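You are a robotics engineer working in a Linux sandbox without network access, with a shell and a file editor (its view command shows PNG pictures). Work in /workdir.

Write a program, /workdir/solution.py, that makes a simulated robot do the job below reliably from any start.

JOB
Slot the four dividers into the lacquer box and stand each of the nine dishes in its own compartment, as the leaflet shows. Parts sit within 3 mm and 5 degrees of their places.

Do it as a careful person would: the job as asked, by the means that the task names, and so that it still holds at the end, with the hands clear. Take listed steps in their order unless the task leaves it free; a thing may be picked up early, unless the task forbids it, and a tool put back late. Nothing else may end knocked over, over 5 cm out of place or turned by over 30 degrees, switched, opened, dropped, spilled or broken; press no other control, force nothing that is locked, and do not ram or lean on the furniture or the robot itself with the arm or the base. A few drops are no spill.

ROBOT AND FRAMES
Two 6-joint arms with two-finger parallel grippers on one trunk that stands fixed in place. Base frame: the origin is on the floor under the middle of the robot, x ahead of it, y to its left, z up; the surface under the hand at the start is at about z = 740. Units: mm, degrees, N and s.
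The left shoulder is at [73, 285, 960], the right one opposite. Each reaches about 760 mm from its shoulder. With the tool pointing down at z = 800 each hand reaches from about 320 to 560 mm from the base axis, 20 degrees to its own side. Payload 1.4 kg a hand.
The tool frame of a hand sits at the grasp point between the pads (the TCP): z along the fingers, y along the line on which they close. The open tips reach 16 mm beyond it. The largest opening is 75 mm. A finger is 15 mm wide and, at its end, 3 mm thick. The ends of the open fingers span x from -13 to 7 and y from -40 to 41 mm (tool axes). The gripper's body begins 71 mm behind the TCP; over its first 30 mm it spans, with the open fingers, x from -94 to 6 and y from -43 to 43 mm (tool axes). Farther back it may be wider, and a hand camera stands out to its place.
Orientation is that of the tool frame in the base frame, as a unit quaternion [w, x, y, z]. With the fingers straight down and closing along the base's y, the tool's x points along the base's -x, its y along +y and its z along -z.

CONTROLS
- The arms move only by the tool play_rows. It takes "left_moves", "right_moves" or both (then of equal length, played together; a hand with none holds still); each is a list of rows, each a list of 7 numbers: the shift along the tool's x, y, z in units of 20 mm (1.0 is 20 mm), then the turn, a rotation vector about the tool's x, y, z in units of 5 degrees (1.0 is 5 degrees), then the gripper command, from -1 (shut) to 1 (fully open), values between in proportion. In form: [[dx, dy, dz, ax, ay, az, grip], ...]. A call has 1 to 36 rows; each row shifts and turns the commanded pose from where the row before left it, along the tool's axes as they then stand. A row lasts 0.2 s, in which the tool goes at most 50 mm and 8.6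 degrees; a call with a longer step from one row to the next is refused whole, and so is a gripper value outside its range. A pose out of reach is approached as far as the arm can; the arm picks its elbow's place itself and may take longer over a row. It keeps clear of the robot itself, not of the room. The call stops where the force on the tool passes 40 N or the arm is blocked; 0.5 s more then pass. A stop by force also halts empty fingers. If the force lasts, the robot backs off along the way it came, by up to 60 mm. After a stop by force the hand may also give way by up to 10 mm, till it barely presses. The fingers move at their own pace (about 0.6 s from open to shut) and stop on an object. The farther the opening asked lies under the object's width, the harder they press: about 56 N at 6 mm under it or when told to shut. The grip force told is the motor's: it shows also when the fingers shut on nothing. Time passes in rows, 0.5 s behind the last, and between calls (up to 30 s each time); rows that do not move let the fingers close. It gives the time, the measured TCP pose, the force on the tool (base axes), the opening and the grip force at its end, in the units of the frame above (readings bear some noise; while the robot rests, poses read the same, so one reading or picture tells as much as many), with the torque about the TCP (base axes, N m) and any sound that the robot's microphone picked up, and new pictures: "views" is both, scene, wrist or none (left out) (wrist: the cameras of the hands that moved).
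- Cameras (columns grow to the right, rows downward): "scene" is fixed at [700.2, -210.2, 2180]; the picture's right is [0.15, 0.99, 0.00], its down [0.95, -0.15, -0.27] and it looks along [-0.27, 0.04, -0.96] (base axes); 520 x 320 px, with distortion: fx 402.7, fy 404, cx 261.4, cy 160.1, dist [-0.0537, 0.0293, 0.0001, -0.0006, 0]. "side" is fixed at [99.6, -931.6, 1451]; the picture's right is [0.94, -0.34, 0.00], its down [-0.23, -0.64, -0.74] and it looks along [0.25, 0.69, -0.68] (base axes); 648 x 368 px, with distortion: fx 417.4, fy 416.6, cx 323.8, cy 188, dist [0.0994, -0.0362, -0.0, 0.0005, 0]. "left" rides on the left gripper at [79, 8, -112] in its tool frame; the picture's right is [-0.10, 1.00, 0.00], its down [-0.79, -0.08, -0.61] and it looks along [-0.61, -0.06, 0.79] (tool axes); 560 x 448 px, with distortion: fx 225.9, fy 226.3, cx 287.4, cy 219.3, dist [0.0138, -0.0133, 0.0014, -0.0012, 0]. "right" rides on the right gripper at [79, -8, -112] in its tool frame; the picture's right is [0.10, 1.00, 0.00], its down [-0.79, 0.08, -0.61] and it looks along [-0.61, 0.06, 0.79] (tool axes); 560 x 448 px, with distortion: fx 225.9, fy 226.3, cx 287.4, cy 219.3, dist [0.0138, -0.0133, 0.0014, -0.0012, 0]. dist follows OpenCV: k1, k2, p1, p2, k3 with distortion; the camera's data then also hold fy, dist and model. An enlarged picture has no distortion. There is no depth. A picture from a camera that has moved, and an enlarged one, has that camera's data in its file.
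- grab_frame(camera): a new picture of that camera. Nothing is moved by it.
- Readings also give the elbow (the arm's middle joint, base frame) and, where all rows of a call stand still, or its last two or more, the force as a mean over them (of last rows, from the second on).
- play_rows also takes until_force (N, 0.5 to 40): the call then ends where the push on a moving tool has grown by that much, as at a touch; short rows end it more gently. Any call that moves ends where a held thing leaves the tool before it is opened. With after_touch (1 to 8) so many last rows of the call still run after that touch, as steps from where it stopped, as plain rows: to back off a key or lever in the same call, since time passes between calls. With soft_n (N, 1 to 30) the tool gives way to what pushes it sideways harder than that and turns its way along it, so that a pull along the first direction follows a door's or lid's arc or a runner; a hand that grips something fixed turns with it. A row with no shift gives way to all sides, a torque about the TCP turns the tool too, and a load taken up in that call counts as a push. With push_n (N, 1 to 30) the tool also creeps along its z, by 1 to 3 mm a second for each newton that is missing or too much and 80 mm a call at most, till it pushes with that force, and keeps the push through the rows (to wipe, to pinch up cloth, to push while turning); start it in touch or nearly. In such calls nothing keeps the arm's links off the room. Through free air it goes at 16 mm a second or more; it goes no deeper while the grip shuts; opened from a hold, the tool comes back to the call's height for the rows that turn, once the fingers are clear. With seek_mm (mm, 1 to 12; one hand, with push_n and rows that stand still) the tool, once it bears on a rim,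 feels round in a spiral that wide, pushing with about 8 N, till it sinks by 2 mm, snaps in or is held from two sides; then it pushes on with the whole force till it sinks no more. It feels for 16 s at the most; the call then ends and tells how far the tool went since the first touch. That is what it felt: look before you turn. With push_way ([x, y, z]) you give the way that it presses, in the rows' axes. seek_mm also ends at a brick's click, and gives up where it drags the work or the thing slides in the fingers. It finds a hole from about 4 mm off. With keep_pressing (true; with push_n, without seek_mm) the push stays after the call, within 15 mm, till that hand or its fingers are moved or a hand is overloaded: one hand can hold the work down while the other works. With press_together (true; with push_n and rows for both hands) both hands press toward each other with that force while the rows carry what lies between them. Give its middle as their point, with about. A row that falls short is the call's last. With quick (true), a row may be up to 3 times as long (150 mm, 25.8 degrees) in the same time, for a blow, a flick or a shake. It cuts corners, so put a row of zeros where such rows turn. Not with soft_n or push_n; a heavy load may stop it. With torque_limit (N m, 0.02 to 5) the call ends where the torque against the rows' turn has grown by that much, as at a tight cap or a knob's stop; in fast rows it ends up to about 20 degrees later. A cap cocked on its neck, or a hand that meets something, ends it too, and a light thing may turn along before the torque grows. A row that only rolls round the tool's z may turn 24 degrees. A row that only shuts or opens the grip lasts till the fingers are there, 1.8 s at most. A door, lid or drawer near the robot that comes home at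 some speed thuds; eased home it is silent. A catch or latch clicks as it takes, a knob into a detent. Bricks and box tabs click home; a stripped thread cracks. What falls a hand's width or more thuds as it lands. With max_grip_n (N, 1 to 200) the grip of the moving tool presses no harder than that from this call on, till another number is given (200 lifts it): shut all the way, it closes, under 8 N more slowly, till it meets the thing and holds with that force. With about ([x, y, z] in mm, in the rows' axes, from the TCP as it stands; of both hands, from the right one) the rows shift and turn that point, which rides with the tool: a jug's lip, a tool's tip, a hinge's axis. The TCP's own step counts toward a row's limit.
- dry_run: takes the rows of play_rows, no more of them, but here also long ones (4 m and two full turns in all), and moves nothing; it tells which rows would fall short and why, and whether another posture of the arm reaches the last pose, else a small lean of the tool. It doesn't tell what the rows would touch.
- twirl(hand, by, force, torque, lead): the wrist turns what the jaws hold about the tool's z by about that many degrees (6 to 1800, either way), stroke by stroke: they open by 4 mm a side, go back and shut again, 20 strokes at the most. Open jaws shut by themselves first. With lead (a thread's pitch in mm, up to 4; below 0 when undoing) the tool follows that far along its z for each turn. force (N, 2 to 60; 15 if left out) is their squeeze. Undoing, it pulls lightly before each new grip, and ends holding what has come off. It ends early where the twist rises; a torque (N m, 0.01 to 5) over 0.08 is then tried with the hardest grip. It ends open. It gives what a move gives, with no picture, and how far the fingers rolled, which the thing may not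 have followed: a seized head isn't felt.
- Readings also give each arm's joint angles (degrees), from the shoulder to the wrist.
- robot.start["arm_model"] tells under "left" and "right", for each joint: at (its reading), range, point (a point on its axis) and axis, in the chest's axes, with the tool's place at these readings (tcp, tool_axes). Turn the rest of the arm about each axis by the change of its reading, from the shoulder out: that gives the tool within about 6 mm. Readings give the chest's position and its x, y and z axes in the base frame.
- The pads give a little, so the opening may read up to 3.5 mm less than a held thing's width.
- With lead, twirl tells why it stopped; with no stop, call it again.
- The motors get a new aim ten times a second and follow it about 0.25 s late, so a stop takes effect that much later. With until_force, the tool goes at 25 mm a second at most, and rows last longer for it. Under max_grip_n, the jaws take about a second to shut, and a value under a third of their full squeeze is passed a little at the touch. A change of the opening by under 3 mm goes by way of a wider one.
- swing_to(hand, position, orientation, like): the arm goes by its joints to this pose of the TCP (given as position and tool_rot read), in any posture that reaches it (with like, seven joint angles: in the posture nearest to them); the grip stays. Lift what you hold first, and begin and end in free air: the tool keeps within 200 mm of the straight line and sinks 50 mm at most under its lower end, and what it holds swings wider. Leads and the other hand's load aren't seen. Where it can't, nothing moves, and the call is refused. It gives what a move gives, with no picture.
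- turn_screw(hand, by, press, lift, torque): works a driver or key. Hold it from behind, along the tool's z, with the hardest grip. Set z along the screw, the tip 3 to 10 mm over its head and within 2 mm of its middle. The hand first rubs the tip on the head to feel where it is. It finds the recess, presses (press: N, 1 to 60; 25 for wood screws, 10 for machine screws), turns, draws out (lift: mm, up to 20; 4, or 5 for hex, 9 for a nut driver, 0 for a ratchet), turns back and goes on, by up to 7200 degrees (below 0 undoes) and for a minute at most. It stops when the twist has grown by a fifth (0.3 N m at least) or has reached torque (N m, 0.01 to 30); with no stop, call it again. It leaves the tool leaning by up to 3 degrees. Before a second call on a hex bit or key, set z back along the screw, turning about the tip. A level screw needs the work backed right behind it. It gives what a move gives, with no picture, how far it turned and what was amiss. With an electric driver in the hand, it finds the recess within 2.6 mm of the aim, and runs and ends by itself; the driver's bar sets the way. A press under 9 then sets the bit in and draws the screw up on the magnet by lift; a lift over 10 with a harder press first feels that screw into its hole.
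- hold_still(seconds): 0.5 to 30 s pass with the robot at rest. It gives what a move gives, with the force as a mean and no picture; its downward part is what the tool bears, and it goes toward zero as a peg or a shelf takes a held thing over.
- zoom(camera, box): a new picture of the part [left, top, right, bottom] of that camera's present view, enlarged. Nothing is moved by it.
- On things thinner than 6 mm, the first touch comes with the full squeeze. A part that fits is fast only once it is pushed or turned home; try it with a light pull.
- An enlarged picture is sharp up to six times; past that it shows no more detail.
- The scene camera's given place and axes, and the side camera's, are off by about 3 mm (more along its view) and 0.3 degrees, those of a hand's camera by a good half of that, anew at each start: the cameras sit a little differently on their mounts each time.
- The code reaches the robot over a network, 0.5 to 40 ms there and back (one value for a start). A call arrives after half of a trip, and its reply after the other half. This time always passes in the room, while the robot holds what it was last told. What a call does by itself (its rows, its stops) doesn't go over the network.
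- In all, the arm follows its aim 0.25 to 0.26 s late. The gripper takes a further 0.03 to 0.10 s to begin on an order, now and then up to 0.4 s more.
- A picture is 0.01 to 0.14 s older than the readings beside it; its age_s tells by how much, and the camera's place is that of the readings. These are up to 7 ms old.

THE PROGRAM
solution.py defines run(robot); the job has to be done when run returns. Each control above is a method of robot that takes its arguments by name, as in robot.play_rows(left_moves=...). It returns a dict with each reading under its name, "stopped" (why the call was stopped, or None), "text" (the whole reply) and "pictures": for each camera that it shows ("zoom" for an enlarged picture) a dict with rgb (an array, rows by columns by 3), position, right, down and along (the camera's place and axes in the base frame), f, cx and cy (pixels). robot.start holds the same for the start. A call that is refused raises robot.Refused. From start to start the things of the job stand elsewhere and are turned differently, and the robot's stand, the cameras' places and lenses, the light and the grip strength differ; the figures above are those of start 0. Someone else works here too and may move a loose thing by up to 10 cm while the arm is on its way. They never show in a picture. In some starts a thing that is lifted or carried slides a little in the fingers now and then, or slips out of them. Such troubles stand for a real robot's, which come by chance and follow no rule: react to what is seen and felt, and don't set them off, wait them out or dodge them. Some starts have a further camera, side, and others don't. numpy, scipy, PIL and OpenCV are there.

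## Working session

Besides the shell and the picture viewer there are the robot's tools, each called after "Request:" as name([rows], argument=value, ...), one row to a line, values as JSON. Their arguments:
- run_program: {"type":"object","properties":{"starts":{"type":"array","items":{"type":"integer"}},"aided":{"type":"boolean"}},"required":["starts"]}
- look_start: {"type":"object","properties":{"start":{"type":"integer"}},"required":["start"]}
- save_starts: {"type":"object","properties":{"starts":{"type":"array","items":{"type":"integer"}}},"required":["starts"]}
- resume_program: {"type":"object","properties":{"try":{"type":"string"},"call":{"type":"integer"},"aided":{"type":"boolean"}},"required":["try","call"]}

Start 0 reads:
t: 0.0
left_position: [274.6, 0.7, 960.8]
left_tool_rot: [0.006, 0.002, 1.0, -0.004]
left_wrist_force: [1.0, -0.1, -0.8]
left_ft_torque: [-0.01, 0.03, -0.02]
left_gripper_width: 75.1
left_grasp_force: 0.2
left_joint angles: [49.3, 27.1, 0.0, 75.2, 76.9, 90.2, 49.1]
left_elbow: [151.1, 194.0, 1195.0]
right_position: [279.1, -277.8, 1014.2]
right_tool_rot: [0.001, -0.001, 1.0, 0.004]
right_wrist_force: [0.7, -0.3, 0.0]
right_ft_torque: [0.01, -0.03, -0.01]
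right_gripper_width: 75.1
right_grasp_force: 0.1
right_joint angles: [4.6, -1.5, 0.0, 98.3, 83.1, 89.5, 4.5]
right_elbow: [72.9, -298.9, 1223.9]
chest position: [0.2, 0.2, 959.9]
chest axes: [[1.0, 0.0, 0.0], [0.0, 1.0, 0.0], [0.0, 0.0, 1.0]]
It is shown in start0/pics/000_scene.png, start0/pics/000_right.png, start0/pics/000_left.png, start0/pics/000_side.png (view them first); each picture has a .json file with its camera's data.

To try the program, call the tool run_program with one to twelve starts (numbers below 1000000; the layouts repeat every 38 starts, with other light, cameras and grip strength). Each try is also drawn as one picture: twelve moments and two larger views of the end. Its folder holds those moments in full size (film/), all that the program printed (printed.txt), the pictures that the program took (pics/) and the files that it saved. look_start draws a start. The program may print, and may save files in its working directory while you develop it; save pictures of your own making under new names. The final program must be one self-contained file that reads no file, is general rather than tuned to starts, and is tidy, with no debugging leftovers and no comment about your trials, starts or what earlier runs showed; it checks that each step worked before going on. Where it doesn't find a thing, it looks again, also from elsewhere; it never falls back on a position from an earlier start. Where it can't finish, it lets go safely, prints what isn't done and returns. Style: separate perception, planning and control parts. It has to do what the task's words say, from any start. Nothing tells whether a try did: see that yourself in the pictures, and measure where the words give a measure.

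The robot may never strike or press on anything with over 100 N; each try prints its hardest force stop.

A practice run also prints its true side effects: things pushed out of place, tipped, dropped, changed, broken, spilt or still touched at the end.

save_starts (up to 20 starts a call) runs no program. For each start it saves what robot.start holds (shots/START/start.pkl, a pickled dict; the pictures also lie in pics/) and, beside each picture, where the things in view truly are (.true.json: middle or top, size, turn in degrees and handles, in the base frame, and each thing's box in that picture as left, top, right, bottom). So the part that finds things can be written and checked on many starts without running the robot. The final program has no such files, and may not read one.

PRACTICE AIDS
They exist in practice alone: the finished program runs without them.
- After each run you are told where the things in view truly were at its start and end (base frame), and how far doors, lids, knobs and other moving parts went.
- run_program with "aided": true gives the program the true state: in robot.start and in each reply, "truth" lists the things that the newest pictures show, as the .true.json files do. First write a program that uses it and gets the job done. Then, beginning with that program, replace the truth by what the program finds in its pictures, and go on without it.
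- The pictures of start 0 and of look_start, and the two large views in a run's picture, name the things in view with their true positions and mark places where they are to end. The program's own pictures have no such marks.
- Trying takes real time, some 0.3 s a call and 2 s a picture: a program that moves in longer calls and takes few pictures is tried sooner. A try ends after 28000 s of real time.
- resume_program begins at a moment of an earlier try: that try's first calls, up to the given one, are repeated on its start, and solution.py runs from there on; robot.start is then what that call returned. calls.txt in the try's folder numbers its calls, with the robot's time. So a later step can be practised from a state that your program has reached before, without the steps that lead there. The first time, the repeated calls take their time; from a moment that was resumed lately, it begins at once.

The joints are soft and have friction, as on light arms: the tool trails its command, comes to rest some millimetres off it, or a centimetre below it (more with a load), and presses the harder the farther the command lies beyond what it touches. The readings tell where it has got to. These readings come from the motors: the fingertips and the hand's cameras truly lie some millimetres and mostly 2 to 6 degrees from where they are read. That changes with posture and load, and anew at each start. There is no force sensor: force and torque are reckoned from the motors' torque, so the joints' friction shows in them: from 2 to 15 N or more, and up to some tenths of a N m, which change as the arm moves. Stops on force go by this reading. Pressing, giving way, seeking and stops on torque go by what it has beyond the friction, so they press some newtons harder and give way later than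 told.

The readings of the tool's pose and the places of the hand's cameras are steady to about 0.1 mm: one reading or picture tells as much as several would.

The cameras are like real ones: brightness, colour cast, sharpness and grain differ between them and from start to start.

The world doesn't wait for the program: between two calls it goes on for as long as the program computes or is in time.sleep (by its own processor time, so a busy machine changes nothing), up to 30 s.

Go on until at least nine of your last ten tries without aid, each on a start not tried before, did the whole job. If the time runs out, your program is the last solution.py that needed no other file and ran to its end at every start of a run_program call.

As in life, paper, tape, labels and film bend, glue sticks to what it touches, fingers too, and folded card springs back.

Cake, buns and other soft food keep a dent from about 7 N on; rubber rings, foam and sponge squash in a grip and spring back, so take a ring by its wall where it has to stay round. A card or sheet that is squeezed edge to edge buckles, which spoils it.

```bash
cd /workdir; ls -laR . | head -50; cat start0/pics/*.json; nproc; free -g; python3 -c "import cv2, scipy, numpy; print(cv2.__version__, scipy.__version__, numpy.__version__)"; python3 --version
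```

```text
.:
total 16
drwxr-xr-x  4 agent agent 4096 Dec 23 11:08 .
drwxr-xr-x 22 root  root  4096 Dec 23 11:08 ..
drwxr-xr-x  2 agent agent 4096 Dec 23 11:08 pics
drwxr-xr-x  3 agent agent 4096 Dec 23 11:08 start0

./pics:
total 8
drwxr-xr-x 2 agent agent 4096 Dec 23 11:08 .
drwxr-xr-x 4 agent agent 4096 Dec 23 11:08 ..

./start0:
total 12
drwxr-xr-x 3 agent agent 4096 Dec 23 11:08 .
drwxr-xr-x 4 agent agent 4096 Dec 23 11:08 ..
drwxr-xr-x 2 agent agent 4096 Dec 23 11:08 pics

./start0/pics:
total 1328
drwxr-xr-x 2 agent agent   4096 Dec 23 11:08 .
drwxr-xr-x 3 agent agent   4096 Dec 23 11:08 ..
-rw-r--r-- 1 agent agent    275 Jan  1  1970 000_left.json
-rw-r--r-- 1 agent agent 338513 Jan  1  1970 000_left.png
-rw-r--r-- 1 agent agent    276 Jan  1  1970 000_right.json
-rw-r--r-- 1 agent agent 357881 Jan  1  1970 000_right.png
-rw-r--r-- 1 agent agent    274 Jan  1  1970 000_scene.json
-rw-r--r-- 1 agent agent 244135 Jan  1  1970 000_scene.png
-rw-r--r-- 1 agent agent    269 Jan  1  1970 000_side.json
-rw-r--r-- 1 agent agent 388755 Jan  1  1970 000_side.png
{"position": [194.8, 9.3, 1072.5], "right": [0.1022, 0.9947, -0.0072], "down": [0.7795, -0.0755, 0.6219], "along": [0.6181, -0.0691, -0.7831], "f": 225.9, "cx": 287.4, "cy": 219.3, "fy": 226.3, "dist": [0.0138, -0.0133, 0.0014, -0.0012, 0], "model": "radial", "age_s": 0.017}{"position": [200.4, -286.6, 1126.1], "right": [-0.0977, 0.9952, 0.0081], "down": [0.7859, 0.0722, 0.6141], "along": [0.6106, 0.0664, -0.7892], "f": 225.9, "cx": 287.4, "cy": 219.3, "fy": 226.3, "dist": [0.0138, -0.0133, 0.0014, -0.0012, 0], "model": "radial", "age_s": 0.041}{"position": [700.2, -210.2, 2180.0], "right": [0.152, 0.9884, 0.0], "down": [0.9512, -0.1463, -0.2718], "along": [-0.2686, 0.0413, -0.9624], "f": 402.7, "cx": 261.4, "cy":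 160.1, "fy": 404.0, "dist": [-0.0537, 0.0293, 0.0001, -0.0006, 0], "model": "radial", "age_s": 0.043}{"position": [99.6, -931.6, 1451.0], "right": [0.9406, -0.3394, 0.0], "down": [-0.2295, -0.636, -0.7368], "along": [0.2501, 0.693, -0.6762], "f": 417.4, "cx": 323.8, "cy": 188.0, "fy": 416.6, "dist": [0.0994, -0.0362, -0.0, 0.0005, 0], "model": "radial", "age_s": 0.04}2
               total        used        free      shared  buff/cache   available
Mem:               3           0           3           0           0           3
Swap:              0           0           0
4.12.0 1.16.1 2.3.5
Python 3.13.15
```

View /workdir/start0/pics/000_scene.png

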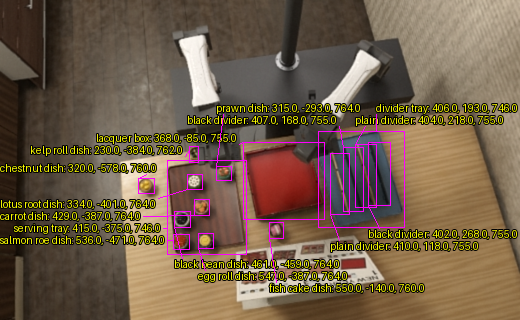

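View /workdir/start0/pics/000_right.png

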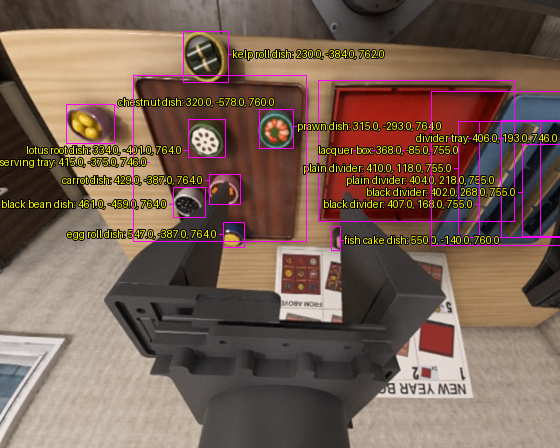

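View /workdir/start0/pics/000_left.png

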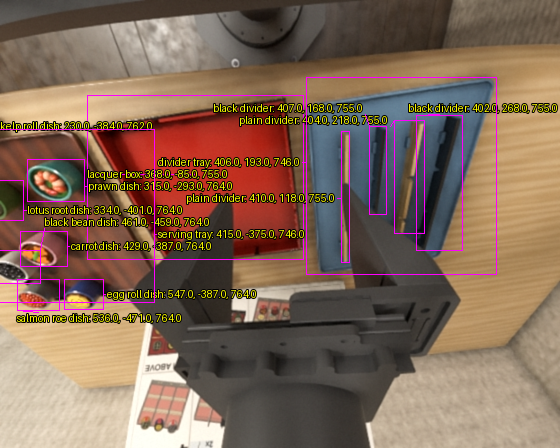

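View /workdir/start0/pics/000_side.png

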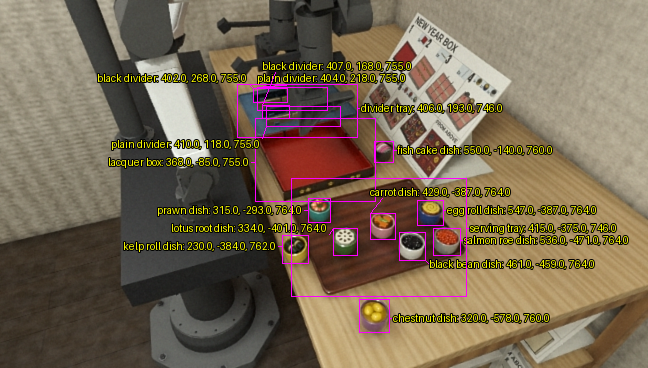

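Request:
save_starts(starts=[0,1,2,3,4,5,6,7,8,9,10,11,12,13,14,15,16,17,18,19])

```text
shots/0: start.pkl, pics/000_scene.true.json, pics/000_right.true.json, pics/000_left.true.json, pics/000_side.true.json
shots/1: start.pkl, pics/000_scene.true.json, pics/000_right.true.json, pics/000_left.true.json, pics/000_side.true.json
shots/2: start.pkl, pics/000_scene.true.json, pics/000_right.true.json, pics/000_left.true.json, pics/000_side.true.json
shots/3: start.pkl, pics/000_scene.true.json, pics/000_right.true.json, pics/000_left.true.json, pics/000_side.true.json
shots/4: start.pkl, pics/000_scene.true.json, pics/000_right.true.json, pics/000_left.true.json, pics/000_side.true.json
shots/5: start.pkl, pics/000_scene.true.json, pics/000_right.true.json, pics/000_left.true.json, pics/000_side.true.json
shots/6: start.pkl, pics/000_scene.true.json, pics/000_right.true.json, pics/000_left.true.json, pics/000_side.true.json
shots/7: start.pkl, pics/000_scene.true.json, pics/000_right.true.json, pics/000_left.true.json, pics/000_side.true.json
shots/8: start.pkl, pics/000_scene.true.json, pics/000_right.true.json, pics/000_left.true.json, pics/000_side.true.json
shots/9: start.pkl, pics/000_scene.true.json, pics/000_right.true.json, pics/000_left.true.json, pics/000_side.true.json
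shots/10: start.pkl, pics/000_scene.true.json, pics/000_right.true.json, pics/000_left.true.json, pics/000_side.true.json
shots/11: start.pkl, pics/000_scene.true.json, pics/000_right.true.json, pics/000_left.true.json, pics/000_side.true.json
shots/12: start.pkl, pics/000_scene.true.json, pics/000_right.true.json, pics/000_left.true.json, pics/000_side.true.json
shots/13: start.pkl, pics/000_scene.true.json, pics/000_right.true.json, pics/000_left.true.json, pics/000_side.true.json
shots/14: start.pkl, pics/000_scene.true.json, pics/000_right.true.json, pics/000_left.true.json, pics/000_side.true.json
shots/15: start.pkl, pics/000_scene.true.json, pics/000_right.true.json, pics/000_left.true.json, pics/000_side.true.json
shots/16: start.pkl, pics/000_scene.true.json, pics/000_right.true.json, pics/000_left.true.json, pics/000_side.true.json
shots/17: start.pkl, pics/000_scene.true.json, pics/000_right.true.json, pics/000_left.true.json, pics/000_side.true.json
shots/18: start.pkl, pics/000_scene.true.json, pics/000_right.true.json, pics/000_left.true.json, pics/000_side.true.json
shots/19: start.pkl, pics/000_scene.true.json, pics/000_right.true.json, pics/000_left.true.json, pics/000_side.true.json
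```

Request:
save_starts(starts=[20,21,22,23,24,25,26,27,28,29,30,31,32,33,34,35,36,37])

```text
shots/20: start.pkl, pics/000_scene.true.json, pics/000_right.true.json, pics/000_left.true.json, pics/000_side.true.json
shots/21: start.pkl, pics/000_scene.true.json, pics/000_right.true.json, pics/000_left.true.json, pics/000_side.true.json
shots/22: start.pkl, pics/000_scene.true.json, pics/000_right.true.json, pics/000_left.true.json, pics/000_side.true.json
shots/23: start.pkl, pics/000_scene.true.json, pics/000_right.true.json, pics/000_left.true.json, pics/000_side.true.json
shots/24: start.pkl, pics/000_scene.true.json, pics/000_right.true.json, pics/000_left.true.json, pics/000_side.true.json
shots/25: start.pkl, pics/000_scene.true.json, pics/000_right.true.json, pics/000_left.true.json, pics/000_side.true.json
shots/26: start.pkl, pics/000_scene.true.json, pics/000_right.true.json, pics/000_left.true.json, pics/000_side.true.json
shots/27: start.pkl, pics/000_scene.true.json, pics/000_right.true.json, pics/000_left.true.json, pics/000_side.true.json
shots/28: start.pkl, pics/000_scene.true.json, pics/000_right.true.json, pics/000_left.true.json, pics/000_side.true.json
shots/29: start.pkl, pics/000_scene.true.json, pics/000_right.true.json, pics/000_left.true.json, pics/000_side.true.json
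shots/30: start.pkl, pics/000_scene.true.json, pics/000_right.true.json, pics/000_left.true.json, pics/000_side.true.json
shots/31: start.pkl, pics/000_scene.true.json, pics/000_right.true.json, pics/000_left.true.json, pics/000_side.true.json
shots/32: start.pkl, pics/000_scene.true.json, pics/000_right.true.json, pics/000_left.true.json, pics/000_side.true.json
shots/33: start.pkl, pics/000_scene.true.json, pics/000_right.true.json, pics/000_left.true.json, pics/000_side.true.json
shots/34: start.pkl, pics/000_scene.true.json, pics/000_right.true.json, pics/000_left.true.json, pics/000_side.true.json
shots/35: start.pkl, pics/000_scene.true.json, pics/000_right.true.json, pics/000_left.true.json, pics/000_side.true.json
shots/36: start.pkl, pics/000_scene.true.json, pics/000_right.true.json, pics/000_left.true.json, pics/000_side.true.json
shots/37: start.pkl, pics/000_scene.true.json, pics/000_right.true.json, pics/000_left.true.json, pics/000_side.true.json
```

```bash
cd /workdir; ls -R shots/0; cat shots/0/pics/000_scene.true.json; echo; python3 -c "
import pickle
d=pickle.load(open('shots/0/start.pkl','rb'))
for k,v in d.items():
    if k=='pictures':
        for c,p in v.items():
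            print(c,{kk:(vv if kk!='rgb' else vv.shape) for kk,vv in p.items()})
    else: print(k,':',v)
"
```

```text
shots/0:
pics
start.pkl

shots/0/pics:
000_left.json
000_left.png
000_left.true.json
000_right.json
000_right.png
000_right.true.json
000_scene.json
000_scene.png
000_scene.true.json
000_side.json
000_side.png
000_side.true.json
{"time_s": 0.0, "things": [{"name": "lacquer box", "centre": [368.0, -85.0, 755.0], "size": [246.0, 246.0, 30.0], "yaw": -87.0, "tilt": 0, "foot_top_z": [740.0, 770.0], "box": [243, 142, 324, 219]}, {"name": "plain divider", "centre": [404.0, 218.0, 755.0], "size": [237.0, 5.0, 23.0], "yaw": 3.0, "tilt": 0, "foot_top_z": [744.0, 767.0], "box": [355, 144, 376, 207]}, {"name": "black divider", "centre": [402.0, 268.0, 755.0], "size": [237.0, 5.0, 23.0], "yaw": 3.0, "tilt": 0, "foot_top_z": [744.0, 767.0], "box": [368, 142, 390, 205]}, {"name": "plain divider", "centre": [410.0, 118.0, 755.0], "size": [237.0, 5.0, 23.0], "yaw": 3.0, "tilt": 0, "foot_top_z": [744.0, 767.0], "box": [330, 153, 349, 214]}, {"name": "black divider", "centre": [407.0, 168.0, 755.0], "size": [237.0, 5.0, 23.0], "yaw": 3.0, "tilt": 0, "foot_top_z": [744.0, 767.0], "box": [343, 147, 363, 211]}, {"name": "black bean dish", "centre": [461.0, -459.0, 764.0], "size": [51.0, 51.0, 40.0], "yaw": 179.0, "tilt": 0, "foot_top_z": [744.0, 784.0], "box": [174, 211, 190, 227]}, {"name": "egg roll dish", "centre": [547.0, -387.0, 764.0], "size": [51.0, 51.0, 40.0], "yaw": 151.0, "tilt": 0, "foot_top_z": [744.0, 784.0], "box": [198, 233, 213, 248]}, {"name": "kelp roll dish", "centre": [230.0, -384.0, 762.0], "size": [51.0, 51.0, 40.0], "yaw": 112.0, "tilt": 6, "foot_top_z": [739.0, 785.0], "box": [189, 146, 198, 162]}, {"name": "fish cake dish", "centre": [550.0, -140.0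, 760.0], "size": [51.0, 51.0, 40.0], "yaw": -166.0, "tilt": 0, "foot_top_z": [740.0, 780.0], "box": [269, 222, 283, 238]}, {"name": "prawn dish", "centre": [315.0, -293.0, 764.0], "size": [51.0, 51.0, 40.0], "yaw": 58.0, "tilt": 0, "foot_top_z": [744.0, 784.0], "box": [216, 166, 231, 180]}, {"name": "chestnut dish", "centre": [320.0, -578.0, 760.0], "size": [51.0, 51.0, 40.0], "yaw": -109.0, "tilt": 0, "foot_top_z": [740.0, 780.0], "box": [138, 178, 154, 193]}, {"name": "lotus root dish", "centre": [334.0, -401.0, 764.0], "size": [51.0, 51.0, 40.0], "yaw": 23.0, "tilt": 0, "foot_top_z": [744.0, 784.0], "box": [187, 174, 202, 189]}, {"name": "salmon roe dish", "centre": [536.0, -471.0, 764.0], "size": [51.0, 51.0, 40.0], "yaw": 57.0, "tilt": 0, "foot_top_z": [744.0, 784.0], "box": [173, 234, 189, 249]}, {"name": "carrot dish", "centre": [429.0, -387.0, 764.0], "size": [51.0, 51.0, 40.0], "yaw": -113.0, "tilt": 0, "foot_top_z": [744.0, 784.0], "box": [194, 199, 209, 215]}, {"name": "divider tray", "centre": [406.0, 193.0, 746.0], "size": [250.0, 320.0, 13.0], "yaw": -87.0, "tilt": 0, "foot_top_z": [740.0, 753.0], "box": [318, 131, 404, 227]}, {"name": "serving tray", "centre": [415.0, -375.0, 746.0], "size": [250.0, 320.0, 12.0], "yaw": -90.0, "tilt": 0, "foot_top_z": [740.0, 752.0], "box": [167, 160, 246, 254]}]}
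stopped : None
text : t: 0.0
left_position: [274.6, 0.7, 960.8]
left_tool_rot: [0.006, 0.002, 1.0, -0.004]
left_wrist_force: [1.0, -0.1, -0.8]
left_ft_torque: [-0.01, 0.03, -0.02]
left_gripper_width: 75.1
left_grasp_force: 0.2
left_joint angles: [49.3, 27.1, 0.0, 75.2, 76.9, 90.2, 49.1]
left_elbow: [151.1, 194.0, 1195.0]
right_position: [279.1, -277.8, 1014.2]
right_tool_rot: [0.001, -0.001, 1.0, 0.004]
right_wrist_force: [0.7, -0.3, 0.0]
right_ft_torque: [0.01, -0.03, -0.01]
right_gripper_width: 75.1
right_grasp_force: 0.1
right_joint angles: [4.6, -1.5, 0.0, 98.3, 83.1, 89.5, 4.5]
right_elbow: [72.9, -298.9, 1223.9]
chest position: [0.2, 0.2, 959.9]
chest axes: [[1.0, 0.0, 0.0], [0.0, 1.0, 0.0], [0.0, 0.0, 1.0]]
t : 0.0
left_position : [274.6, 0.7, 960.8]
left_tool_rot : [0.006, 0.002, 1.0, -0.004]
left_wrist_force : [1.0, -0.1, -0.8]
left_ft_torque : [-0.01, 0.03, -0.02]
left_gripper_width : 75.1
left_grasp_force : 0.2
left_joint angles : [49.3, 27.1, 0.0, 75.2, 76.9, 90.2, 49.1]
left_elbow : [151.1, 194.0, 1195.0]
right_position : [279.1, -277.8, 1014.2]
right_tool_rot : [0.001, -0.001, 1.0, 0.004]
right_wrist_force : [0.7, -0.3, 0.0]
right_ft_torque : [0.01, -0.03, -0.01]
right_gripper_width : 75.1
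right_grasp_force : 0.1
right_joint angles : [4.6, -1.5, 0.0, 98.3, 83.1, 89.5, 4.5]
right_elbow : [72.9, -298.9, 1223.9]
chest position : [0.2, 0.2, 959.9]
chest axes : [[1.0, 0.0, 0.0], [0.0, 1.0, 0.0], [0.0, 0.0, 1.0]]
scene {'position': array([ 700.2, -210.2, 2180. ]), 'right': array([0.152 , 0.9884, 0.    ]), 'down': array([ 0.9512, -0.1463, -0.2718]), 'along': array([-0.2686,  0.0413, -0.9624]), 'f': 402.7, 'cx': 261.4, 'cy': 160.1, 'fy': 404.0, 'dist': array([-0.0537,  0.0293,  0.0001, -0.0006,  0.    ]), 'model': 'radial', 'age_s': 0.043, 'rgb': (320, 520, 3)}
right {'position': array([ 200.4, -286.6, 1126.1]), 'right': array([-0.0977,  0.9952,  0.0081]), 'down': array([0.7859, 0.0722, 0.6141]), 'along': array([ 0.6106,  0.0664, -0.7892]), 'f': 225.9, 'cx': 287.4, 'cy': 219.3, 'fy': 226.3, 'dist': array([ 0.0138, -0.0133,  0.0014, -0.0012,  0.    ]), 'model': 'radial', 'age_s': 0.041, 'rgb': (448, 560, 3)}
left {'position': array([ 194.8,    9.3, 1072.5]), 'right': array([ 0.1022,  0.9947, -0.0072]), 'down': array([ 0.7795, -0.0755,  0.6219]), 'along': array([ 0.6181, -0.0691, -0.7831]), 'f': 225.9, 'cx': 287.4, 'cy': 219.3, 'fy': 226.3, 'dist': array([ 0.0138, -0.0133,  0.0014, -0.0012,  0.    ]), 'model': 'radial', 'age_s': 0.017, 'rgb': (448, 560, 3)}
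side {'position': array([  99.6, -931.6, 1451. ]), 'right': array([ 0.9406, -0.3394,  0.    ]), 'down': array([-0.2295, -0.636 , -0.7368]), 'along': array([ 0.2501,  0.693 , -0.6762]), 'f': 417.4, 'cx': 323.8, 'cy': 188.0, 'fy': 416.6, 'dist': array([ 0.0994, -0.0362, -0.    ,  0.0005,  0.    ]), 'model': 'radial', 'age_s': 0.04, 'rgb': (368, 648, 3)}
arm_model : {'left': {'at': [49.3, 27.1, 0.0, 75.21, 76.91, 90.21, 49.07], 'range': [[-148.0, 173.0], [-88.0, 118.0], [0.0, 0.0], [2.0, 175.0], [-88.0, 88.0], [2.0, 178.0], [-118.0, 118.0]], 'point': [[60.0, 300.0, -40.9], [73.0, 284.8, 0.0], [73.0, 284.8, 0.0], [151.4, 193.7, 235.0], [315.9, 2.5, 241.4], [342.3, -28.2, 167.9], [317.0, 1.5, 132.1]], 'axis': [[0.0, 0.0, -1.0], [0.7581, 0.6521, 0.0], [0.0, 0.0, 0.0], [0.7581, 0.6521, 0.0], [0.7581, 0.6521, 0.0], [0.652, -0.7581, 0.0137], [-0.0117, 0.0079, 0.9999]], 'slides': [False, False, False, False, False, False, False], 'tcp': [274.5, 0.6, 0.6], 'tool_axes': [[-0.9999, 0.004, -0.0118], [0.004, 1.0, -0.0079], [0.0117, -0.0079, -0.9999]]}, 'right': {'at': [4.56, -1.5, 0.0, 98.29, 83.07, 89.52, 4.51], 'range': [[-148.0, 173.0], [-88.0, 118.0], [0.0, 0.0], [2.0, 175.0], [-88.0, 88.0], [2.0, 178.0], [-118.0, 118.0]], 'point': [[60.0, -300.0, -40.9], [79.9, -298.4, 0.0], [79.9, -298.4, 0.0], [73.1, -298.9, 263.9], [322.6, -279.0, 294.5], [362.2, -275.9, 220.6], [322.9, -278.7, 185.2]], 'axis': [[0.0, 0.0, 1.0], [-0.0795, 0.9968, 0.0], [0.0, 0.0, 0.0], [-0.0795, 0.9968, 0.0], [-0.0795, 0.9968, 0.0], [-0.9968, -0.0795, -0.0024], [0.0017, 0.0085, -1.0]], 'slides': [False, False, False, False, False, False, False], 'tcp': [279.1, -277.7, 54.1], 'tool_axes': [[-1.0, -0.0009, -0.0017], [-0.001, 1.0, 0.0085], [0.0017, 0.0085, -1.0]]}}
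```

```bash
cd /workdir; mkdir -p dev; cat > dev/mont.py <<'E'
import cv2, numpy as np, sys
def mont(ims, cols):
    h=max(i.shape[0] for i in ims); w=max(i.shape[1] for i in ims)
    rows=(len(ims)+cols-1)//cols
    o=np.zeros((rows*h,cols*w,3),np.uint8)
    for k,i in enumerate(ims):
        if i.ndim==2: i=cv2.cvtColor(i,cv2.COLOR_GRAY2BGR)
        o[k//cols*h:k//cols*h+i.shape[0],k%cols*w:k%cols*w+i.shape[1]]=i
    return o
E
python3 -c "
import sys; sys.path.insert(0,'dev')
from mont import *
for b in range(0,38,12):
    ims=[]
    for s in range(b,min(b+12,38)):
        i=cv2.imread(f'shots/{s}/pics/000_scene.png'); cv2.putText(i,str(s),(5,20),0,.7,(0,255,0),2); ims.append(i)
    cv2.imwrite(f'dev/m{b}.png',mont(ims,3))
"
python3 -c "
import json,pickle
for s in range(38):
    d=pickle.load(open(f'shots/{s}/start.pkl','rb'))
    T={}
    for c in ['scene']:
        t=json.load(open(f'shots/{s}/pics/000_{c}.true.json'))['things']
    print(s,list(d['pictures']),len(t),[ (x['name'][:7],x['centre'][:2],x['yaw'],x['size'] if 'box' in x['name'] else '') for x in t if 'box' in x['name'] or 'tray' in x['name']], t[0]['foot_top_z'])
"
```

```text
0 ['scene', 'right', 'left', 'side'] 16 [('lacquer', [368.0, -85.0], -87.0, [246.0, 246.0, 30.0]), ('divider', [406.0, 193.0], -87.0, ''), ('serving', [415.0, -375.0], -90.0, '')] [740.0, 770.0]
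1 ['scene', 'right', 'left', 'side'] 16 [('lacquer', [370.0, -55.0], -91.0, [246.0, 246.0, 30.0]), ('serving', [415.0, -325.0], -90.0, ''), ('divider', [397.0, 241.0], -90.0, '')] [740.0, 770.0]
2 ['scene', 'right', 'left', 'side'] 16 [('lacquer', [490.0, 6.0], -5.0, [246.0, 246.0, 30.0]), ('divider', [465.0, 285.0], -90.0, ''), ('serving', [465.0, -275.0], -90.0, '')] [740.0, 770.0]
3 ['scene', 'right', 'left', 'side'] 16 [('lacquer', [415.0, 1.0], -87.0, [246.0, 246.0, 30.0]), ('serving', [448.0, -274.0], -90.0, ''), ('divider', [465.0, 285.0], -90.0, '')] [740.0, 770.0]
4 ['scene', 'right', 'left', 'side'] 16 [('lacquer', [315.0, -43.0], -95.0, [246.0, 246.0, 30.0]), ('divider', [365.0, 235.0], -90.0, ''), ('serving', [365.0, -325.0], -90.0, '')] [740.0, 770.0]
5 ['scene', 'right', 'left', 'side'] 16 [('lacquer', [388.0, -90.0], -88.0, [246.0, 246.0, 30.0]), ('serving', [415.0, -375.0], -90.0, ''), ('divider', [407.0, 194.0], -87.0, '')] [740.0, 770.0]
6 ['scene', 'right', 'left', 'side'] 16 [('lacquer', [415.0, -40.0], -94.0, [246.0, 246.0, 30.0]), ('serving', [465.0, -325.0], -90.0, ''), ('divider', [466.0, 243.0], -88.0, '')] [740.0, 770.0]
7 ['scene', 'right', 'left', 'side'] 16 [('lacquer', [416.0, 3.0], -88.0, [246.0, 246.0, 30.0]), ('divider', [454.0, 296.0], -90.0, ''), ('serving', [465.0, -275.0], -90.0, '')] [740.0, 770.0]
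8 ['scene', 'right', 'left', 'side'] 16 [('lacquer', [424.0, -6.0], -90.0, [246.0, 246.0, 30.0]), ('divider', [451.0, 289.0], -94.0, ''), ('serving', [465.0, -275.0], -90.0, '')] [740.0, 770.0]
9 ['scene', 'right', 'left', 'side'] 16 [('lacquer', [420.0, -95.0], -90.0, [246.0, 246.0, 30.0]), ('serving', [465.0, -375.0], -90.0, ''), ('divider', [467.0, 190.0], -93.0, '')] [740.0, 770.0]
10 ['scene', 'right', 'left', 'side'] 16 [('lacquer', [457.0, -40.0], -93.0, [246.0, 246.0, 30.0]), ('serving', [508.0, -320.0], -90.0, ''), ('divider', [517.0, 236.0], -91.0, '')] [740.0, 770.0]
11 ['scene', 'right', 'left', 'side'] 16 [('lacquer', [376.0, -29.0], -90.0, [246.0, 246.0, 30.0]), ('serving', [415.0, -325.0], -90.0, ''), ('divider', [415.0, 235.0], -90.0, '')] [740.0, 770.0]
12 ['scene', 'right', 'left', 'side'] 16 [('lacquer', [446.0, -6.0], -91.0, [246.0, 246.0, 30.0]), ('divider', [515.0, 285.0], -90.0, ''), ('serving', [515.0, -275.0], -90.0, '')] [740.0, 770.0]
13 ['scene', 'right', 'left', 'side'] 16 [('lacquer', [363.0, -40.0], -90.0, [246.0, 246.0, 30.0]), ('serving', [415.0, -325.0], -90.0, ''), ('divider', [420.0, 244.0], -91.0, '')] [740.0, 770.0]
14 ['scene', 'right', 'left', 'side'] 16 [('lacquer', [423.0, 49.0], -91.0, [246.0, 246.0, 30.0]), ('divider', [465.0, 335.0], -90.0, ''), ('serving', [465.0, -225.0], -90.0, '')] [740.0, 770.0]
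15 ['scene', 'right', 'left', 'side'] 16 [('lacquer', [346.0, -47.0], 87.0, [246.0, 246.0, 30.0]), ('serving', [365.0, -325.0], -90.0, ''), ('divider', [356.0, 245.0], -95.0, '')] [740.0, 770.0]
16 ['scene', 'right', 'left', 'side'] 16 [('lacquer', [371.0, -45.0], -92.0, [246.0, 246.0, 30.0]), ('serving', [415.0, -325.0], -90.0, ''), ('divider', [399.0, 240.0], -83.0, '')] [740.0, 770.0]
17 ['scene', 'right', 'left', 'side'] 16 [('lacquer', [461.0, 48.0], -87.0, [246.0, 246.0, 30.0]), ('serving', [515.0, -225.0], -90.0, ''), ('divider', [508.0, 343.0], -98.0, '')] [740.0, 770.0]
18 ['scene', 'right', 'left', 'side'] 16 [('lacquer', [360.0, -39.0], -88.0, [246.0, 246.0, 30.0]), ('serving', [415.0, -325.0], -90.0, ''), ('divider', [415.0, 235.0], -90.0, '')] [740.0, 770.0]
19 ['scene', 'right', 'left', 'side'] 16 [('lacquer', [399.0, -31.0], -90.0, [246.0, 246.0, 30.0]), ('serving', [465.0, -325.0], -90.0, ''), ('divider', [465.0, 235.0], -90.0, '')] [740.0, 770.0]
20 ['scene', 'right', 'left', 'side'] 16 [('lacquer', [361.0, -103.0], -90.0, [246.0, 246.0, 30.0]), ('divider', [404.0, 194.0], -94.0, ''), ('serving', [415.0, -375.0], -90.0, '')] [740.0, 770.0]
21 ['scene', 'right', 'left', 'side'] 16 [('lacquer', [302.0, -49.0], -89.0, [246.0, 246.0, 30.0]), ('serving', [365.0, -325.0], -90.0, ''), ('divider', [365.0, 235.0], -90.0, '')] [740.0, 770.0]
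22 ['scene', 'right', 'left', 'side'] 16 [('lacquer', [532.0, 0.0], -90.0, [246.0, 246.0, 30.0]), ('serving', [565.0, -275.0], -90.0, ''), ('divider', [565.0, 285.0], -90.0, '')] [740.0, 770.0]
23 ['scene', 'right', 'left', 'side'] 16 [('lacquer', [370.0, 55.0], -90.0, [246.0, 246.0, 30.0]), ('serving', [415.0, -225.0], -90.0, ''), ('divider', [406.0, 340.0], -88.0, '')] [740.0, 770.0]
24 ['scene', 'right', 'left', 'side'] 16 [('lacquer', [466.0, -95.0], -91.0, [246.0, 246.0, 30.0]), ('divider', [501.0, 197.0], -93.0, ''), ('serving', [515.0, -375.0], -90.0, '')] [740.0, 770.0]
25 ['scene', 'right', 'left', 'side'] 16 [('lacquer', [405.0, 9.0], -91.0, [246.0, 246.0, 30.0]), ('serving', [465.0, -275.0], -90.0, ''), ('divider', [461.0, 297.0], -95.0, '')] [740.0, 770.0]
26 ['scene', 'right', 'left', 'side'] 16 [('lacquer', [414.0, 2.0], -91.0, [246.0, 246.0, 30.0]), ('divider', [448.0, 297.0], -89.0, ''), ('serving', [465.0, -275.0], -90.0, '')] [740.0, 770.0]
27 ['scene', 'right', 'left', 'side'] 16 [('lacquer', [352.0, -57.0], -90.0, [246.0, 246.0, 30.0]), ('serving', [415.0, -325.0], -90.0, ''), ('divider', [415.0, 235.0], -90.0, '')] [740.0, 770.0]
28 ['scene', 'right', 'left', 'side'] 16 [('lacquer', [404.0, -47.0], -92.0, [246.0, 246.0, 30.0]), ('divider', [462.0, 240.0], -87.0, ''), ('serving', [465.0, -325.0], -90.0, '')] [740.0, 770.0]
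29 ['scene', 'right', 'left', 'side'] 16 [('lacquer', [331.0, -53.0], -90.0, [246.0, 246.0, 30.0]), ('divider', [363.0, 242.0], -92.0, ''), ('serving', [365.0, -325.0], -90.0, '')] [740.0, 770.0]
30 ['scene', 'right', 'left', 'side'] 16 [('lacquer', [412.0, 0.0], -87.0, [246.0, 246.0, 30.0]), ('divider', [456.0, 297.0], -88.0, ''), ('serving', [465.0, -275.0], -90.0, '')] [740.0, 770.0]
31 ['scene', 'right', 'left', 'side'] 16 [('lacquer', [311.0, 13.0], -88.0, [246.0, 246.0, 30.0]), ('serving', [365.0, -275.0], -90.0, ''), ('divider', [347.0, 287.0], -91.0, '')] [740.0, 770.0]
32 ['scene', 'right', 'left', 'side'] 15 [('lacquer', [510.0, 52.0], -84.0, [246.0, 246.0, 30.0]), ('divider', [571.0, 343.0], -89.0, '')] [740.0, 770.0]
33 ['scene', 'right', 'left', 'side'] 16 [('lacquer', [404.0, -98.0], -93.0, [246.0, 246.0, 30.0]), ('divider', [415.0, 185.0], -90.0, ''), ('serving', [415.0, -375.0], -90.0, '')] [740.0, 770.0]
34 ['scene', 'right', 'left', 'side'] 16 [('lacquer', [506.0, -43.0], 97.0, [246.0, 246.0, 30.0]), ('divider', [515.0, 235.0], -90.0, ''), ('serving', [515.0, -325.0], -90.0, '')] [740.0, 770.0]
35 ['scene', 'right', 'left', 'side'] 16 [('lacquer', [300.0, 1.0], -92.0, [246.0, 246.0, 30.0]), ('divider', [360.0, 285.0], -91.0, ''), ('serving', [365.0, -275.0], -90.0, '')] [740.0, 770.0]
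36 ['scene', 'right', 'left', 'side'] 16 [('lacquer', [405.0, -32.0], 179.0, [246.0, 246.0, 30.0]), ('divider', [465.0, 235.0], -90.0, ''), ('serving', [465.0, -325.0], -90.0, '')] [740.0, 770.0]
37 ['scene', 'right', 'left', 'side'] 16 [('lacquer', [412.0, -1.0], -89.0, [246.0, 246.0, 30.0]), ('serving', [465.0, -275.0], -90.0, ''), ('divider', [460.0, 289.0], -93.0, '')] [740.0, 770.0]
```

View /workdir/dev/m0.png

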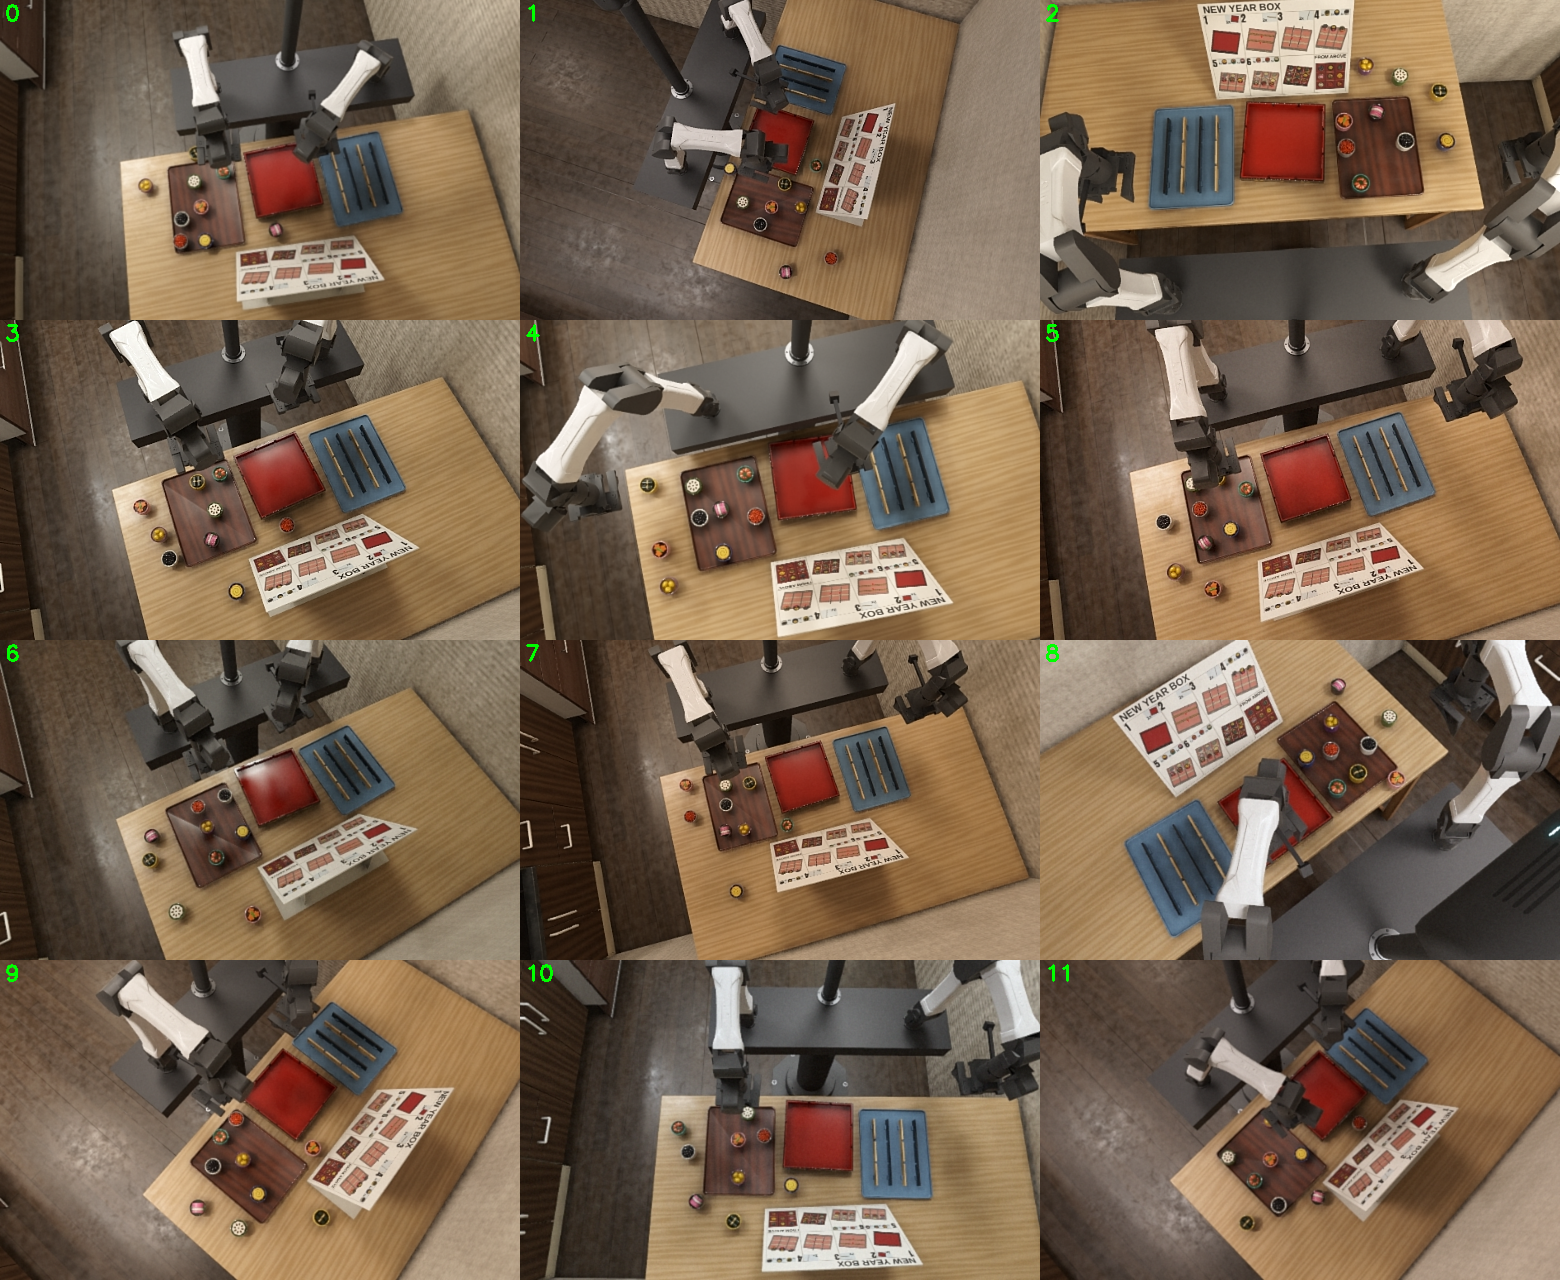

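```bash
cd /workdir; cat > solution.py <<'E'
import numpy as np, cv2
def run(robot):
    for i,(cam,box) in enumerate([('scene',[150,0,320,105]),('scene',[155,0,240,55]),('scene',[235,0,320,55]),('scene',[165,50,250,105]),('scene',[235,50,320,105]),('scene',[190,90,300,195]),('scene',[100,95,210,215]),('scene',[285,50,420,210])]):
        r=robot.zoom(camera=cam,box=box)
        p=r['pictures']['zoom']
        print(r['text'], {k:(v if k!='rgb' else v.shape) for k,v in p.items()})
E
```

```text
(no output)
```

Request:
run_program(starts=[2])

```text
start 2: the program ran to its end; ended at 0 s after 8 calls; force stops 0; side effects: none; picture: runs/003_start2/film.png
truly, at the start (base frame, mm): lacquer box middle [490.0, 6.0, 755.0], turned -5.0 degrees; plain divider middle [465.0, 310.0, 755.0], turned 0.0 degrees; black divider middle [465.0, 360.0, 755.0], turned 0.0 degrees; plain divider middle [465.0, 210.0, 755.0], turned 0.0 degrees; black divider middle [465.0, 260.0, 755.0], turned 0.0 degrees; black bean dish middle [465.0, -357.0, 764.0], turned -90.0 degrees; egg roll dish middle [459.0, -482.0, 760.0], turned 154.0 degrees; kelp roll dish middle [626.0, -489.0, 760.0], turned 87.0 degrees; fish cake dish middle [564.0, -281.0, 764.0], turned 65.0 degrees; prawn dish middle [344.0, -209.0, 764.0], turned 100.0 degrees; chestnut dish middle [730.0, -267.0, 760.0], turned -130.0 degrees; lotus root dish middle [686.0, -372.0, 760.0], turned 40.0 degrees; salmon roe dish middle [455.0, -178.0, 764.0], turned -27.0 degrees; carrot dish middle [539.0, -178.0, 764.0], turned 86.0 degrees; divider tray middle [465.0, 285.0, 746.0], turned -90.0 degrees; serving tray middle [465.0, -275.0, 746.0], turned -90.0 degrees
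truly, at the end (base frame, mm): lacquer box middle [490.0, 6.0, 755.0], turned -5.0 degrees; plain divider middle [465.0, 310.0, 755.0], turned 0.0 degrees; black divider middle [465.0, 360.0, 755.0], turned 0.0 degrees; plain divider middle [465.0, 210.0, 755.0], turned 0.0 degrees; black divider middle [465.0, 260.0, 755.0], turned 0.0 degrees; black bean dish middle [465.0, -357.0, 764.0], turned -90.0 degrees; egg roll dish middle [459.0, -482.0, 760.0], turned 154.0 degrees; kelp roll dish middle [626.0, -489.0, 760.0], turned 87.0 degrees; fish cake dish middle [564.0, -281.0, 764.0], turned 65.0 degrees; prawn dish middle [344.0, -209.0, 764.0], turned 100.0 degrees; chestnut dish middle [730.0, -267.0, 760.0], turned -130.0 degrees; lotus root dish middle [686.0, -372.0, 760.0], turned 40.0 degrees; salmon roe dish middle [455.0, -178.0, 764.0], turned -27.0 degrees; carrot dish middle [539.0, -178.0, 764.0], turned 86.0 degrees; divider tray middle [465.0, 285.0, 746.0], turned -90.0 degrees; serving tray middle [465.0, -275.0, 746.0], turned -90.0 degrees
3.01 times; it has an f, cx and cy of its own {'position': array([  96.3,  -25.3, 1829.9]), 'right': array([-0.0569, -0.9984,  0.    ]), 'down': array([-0.9547,  0.0544, -0.2926]), 'along': array([ 0.2921, -0.0166, -0.9562]), 'f': 1133.3, 'cx': 340.5, 'cy': 486.5, 'age_s': 0.076, 'rgb': (321, 520, 3)}
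5.69 times; it has an f, cx and cy of its own {'position': array([  96.3,  -25.3, 1829.9]), 'right': array([-0.0569, -0.9984,  0.    ]), 'down': array([-0.9547,  0.0544, -0.2926]), 'along': array([ 0.2921, -0.0166, -0.9562]), 'f': 2141.9, 'cx': 627.4, 'cy': 919.5, 'age_s': 0.086, 'rgb': (321, 520, 3)}
5.73 times; it has an f, cx and cy of its own {'position': array([  96.3,  -25.3, 1829.9]), 'right': array([-0.0569, -0.9984,  0.    ]), 'down': array([-0.9547,  0.0544, -0.2926]), 'along': array([ 0.2921, -0.0166, -0.9562]), 'f': 2154.5, 'cx': 166.5, 'cy': 923.1, 'age_s': 0.106, 'rgb': (321, 520, 3)}
5.78 times; it has an f, cx and cy of its own {'position': array([  96.3,  -25.3, 1829.9]), 'right': array([-0.0569, -0.9984,  0.    ]), 'down': array([-0.9547,  0.0544, -0.2926]), 'along': array([ 0.2921, -0.0166, -0.9562]), 'f': 2173.8, 'cx': 573.3, 'cy': 638.5, 'age_s': 0.059, 'rgb': (321, 520, 3)}
5.79 times; it has an f, cx and cy of its own {'position': array([  96.3,  -25.3, 1829.9]), 'right': array([-0.0569, -0.9984,  0.    ]), 'down': array([-0.9547,  0.0544, -0.2926]), 'along': array([ 0.2921, -0.0166, -0.9562]), 'f': 2180.3, 'cx': 165.9, 'cy': 639.5, 'age_s': 0.069, 'rgb': (321, 520, 3)}
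3.06 times; it has an f, cx and cy of its own {'position': array([  96.3,  -25.3, 1829.9]), 'right': array([-0.0569, -0.9984,  0.    ]), 'down': array([-0.9547,  0.0544, -0.2926]), 'along': array([ 0.2921, -0.0166, -0.9562]), 'f': 1150.3, 'cx': 310.3, 'cy': 214.3, 'age_s': 0.079, 'rgb': (321, 520, 3)}
2.66 times; it has an f, cx and cy of its own {'position': array([  96.3,  -25.3, 1829.9]), 'right': array([-0.0569, -0.9984,  0.    ]), 'down': array([-0.9547,  0.0544, -0.2926]), 'along': array([ 0.2921, -0.0166, -0.9562]), 'f': 1000.4, 'cx': 544.9, 'cy': 174.0, 'age_s': 0.099, 'rgb': (321, 520, 3)}
1.99 times; it has an f, cx and cy of its own {'position': array([  96.3,  -25.3, 1829.9]), 'right': array([-0.0569, -0.9984,  0.    ]), 'down': array([-0.9547,  0.0544, -0.2926]), 'along': array([ 0.2921, -0.0166, -0.9562]), 'f': 748.0, 'cx': 76.7, 'cy': 221.0, 'age_s': 0.109, 'rgb': (321, 520, 3)}
```

Request:
look_start(start=2)

```text
t: 0.0
left_position: [294.4, 410.8, 956.1]
left_tool_rot: [-0.003, -0.001, 1.0, 0.005]
left_wrist_force: [0.0, -0.1, -0.1]
left_ft_torque: [-0.01, 0.02, 0.0]
left_gripper_width: 75.0
left_grasp_force: 0.0
left_joint angles: [-21.4, 6.3, 0.0, 103.4, 70.4, 90.7, -21.2]
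left_elbow: [105.8, 317.9, 1222.1]
right_position: [266.8, -579.7, 960.5]
right_tool_rot: [-0.002, 0.001, 1.0, -0.007]
right_wrist_force: [0.4, -0.4, 0.5]
right_ft_torque: [0.01, -0.03, -0.02]
right_gripper_width: 75.0
right_grasp_force: 0.0
right_joint angles: [-47.8, 22.6, 0.0, 81.8, 75.1, 90.7, -47.7]
right_elbow: [141.8, -389.9, 1203.9]
chest position: [0.0, 0.2, 960.1]
chest axes: [[1.0, -0.0004, 0.0], [0.0004, 1.0, 0.0], [0.0, 0.0, 1.0]]
pictures: runs/004_start2/pics/000_scene.png, runs/004_start2/pics/000_right.png, runs/004_start2/pics/000_left.png, runs/004_start2/pics/000_side.png
```

```bash
cd /workdir; ls -R runs/003_start2; cat runs/003_start2/calls.txt; python3 -c "
import sys,glob; sys.path.insert(0,'dev')
from mont import *
f=sorted(glob.glob('runs/003_start2/pics/*zoom*.png'))
print(f)
cv2.imwrite('dev/a.png',cv2.resize(mont([cv2.imread(x) for x in f[1:5]],2),None,fx=1.5,fy=1.5,interpolation=cv2.INTER_CUBIC))
cv2.imwrite('dev/b.png',cv2.resize(mont([cv2.imread(x) for x in f[:1]+f[5:]],2),None,fx=1.5,fy=1.5,interpolation=cv2.INTER_CUBIC))
"
```

```text
runs/003_start2:
calls.txt
film
film.png
pics
printed.txt
solution.py

runs/003_start2/film:
00_0s.png
01_0s.png
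02_0s.png
03_0s.png
04_0s.png
05_0s.png
06_0s.png
07_0s.png
08_0s.png
09_0s.png
10_0s.png
11_0s.png

runs/003_start2/pics:
000_left.json
000_left.png
000_right.json
000_right.png
000_scene.json
000_scene.png
000_side.json
000_side.png
001_zoom.json
001_zoom.png
002_zoom.json
002_zoom.png
003_zoom.json
003_zoom.png
004_zoom.json
004_zoom.png
005_zoom.json
005_zoom.png
006_zoom.json
006_zoom.png
007_zoom.json
007_zoom.png
008_zoom.json
008_zoom.png
1 0.0 s zoom
2 0.1 s zoom
3 0.1 s zoom
4 0.1 s zoom
5 0.1 s zoom
6 0.1 s zoom
7 0.1 s zoom
8 0.1 s zoom
['runs/003_start2/pics/001_zoom.png', 'runs/003_start2/pics/002_zoom.png', 'runs/003_start2/pics/003_zoom.png', 'runs/003_start2/pics/004_zoom.png', 'runs/003_start2/pics/005_zoom.png', 'runs/003_start2/pics/006_zoom.png', 'runs/003_start2/pics/007_zoom.png', 'runs/003_start2/pics/008_zoom.png']
```

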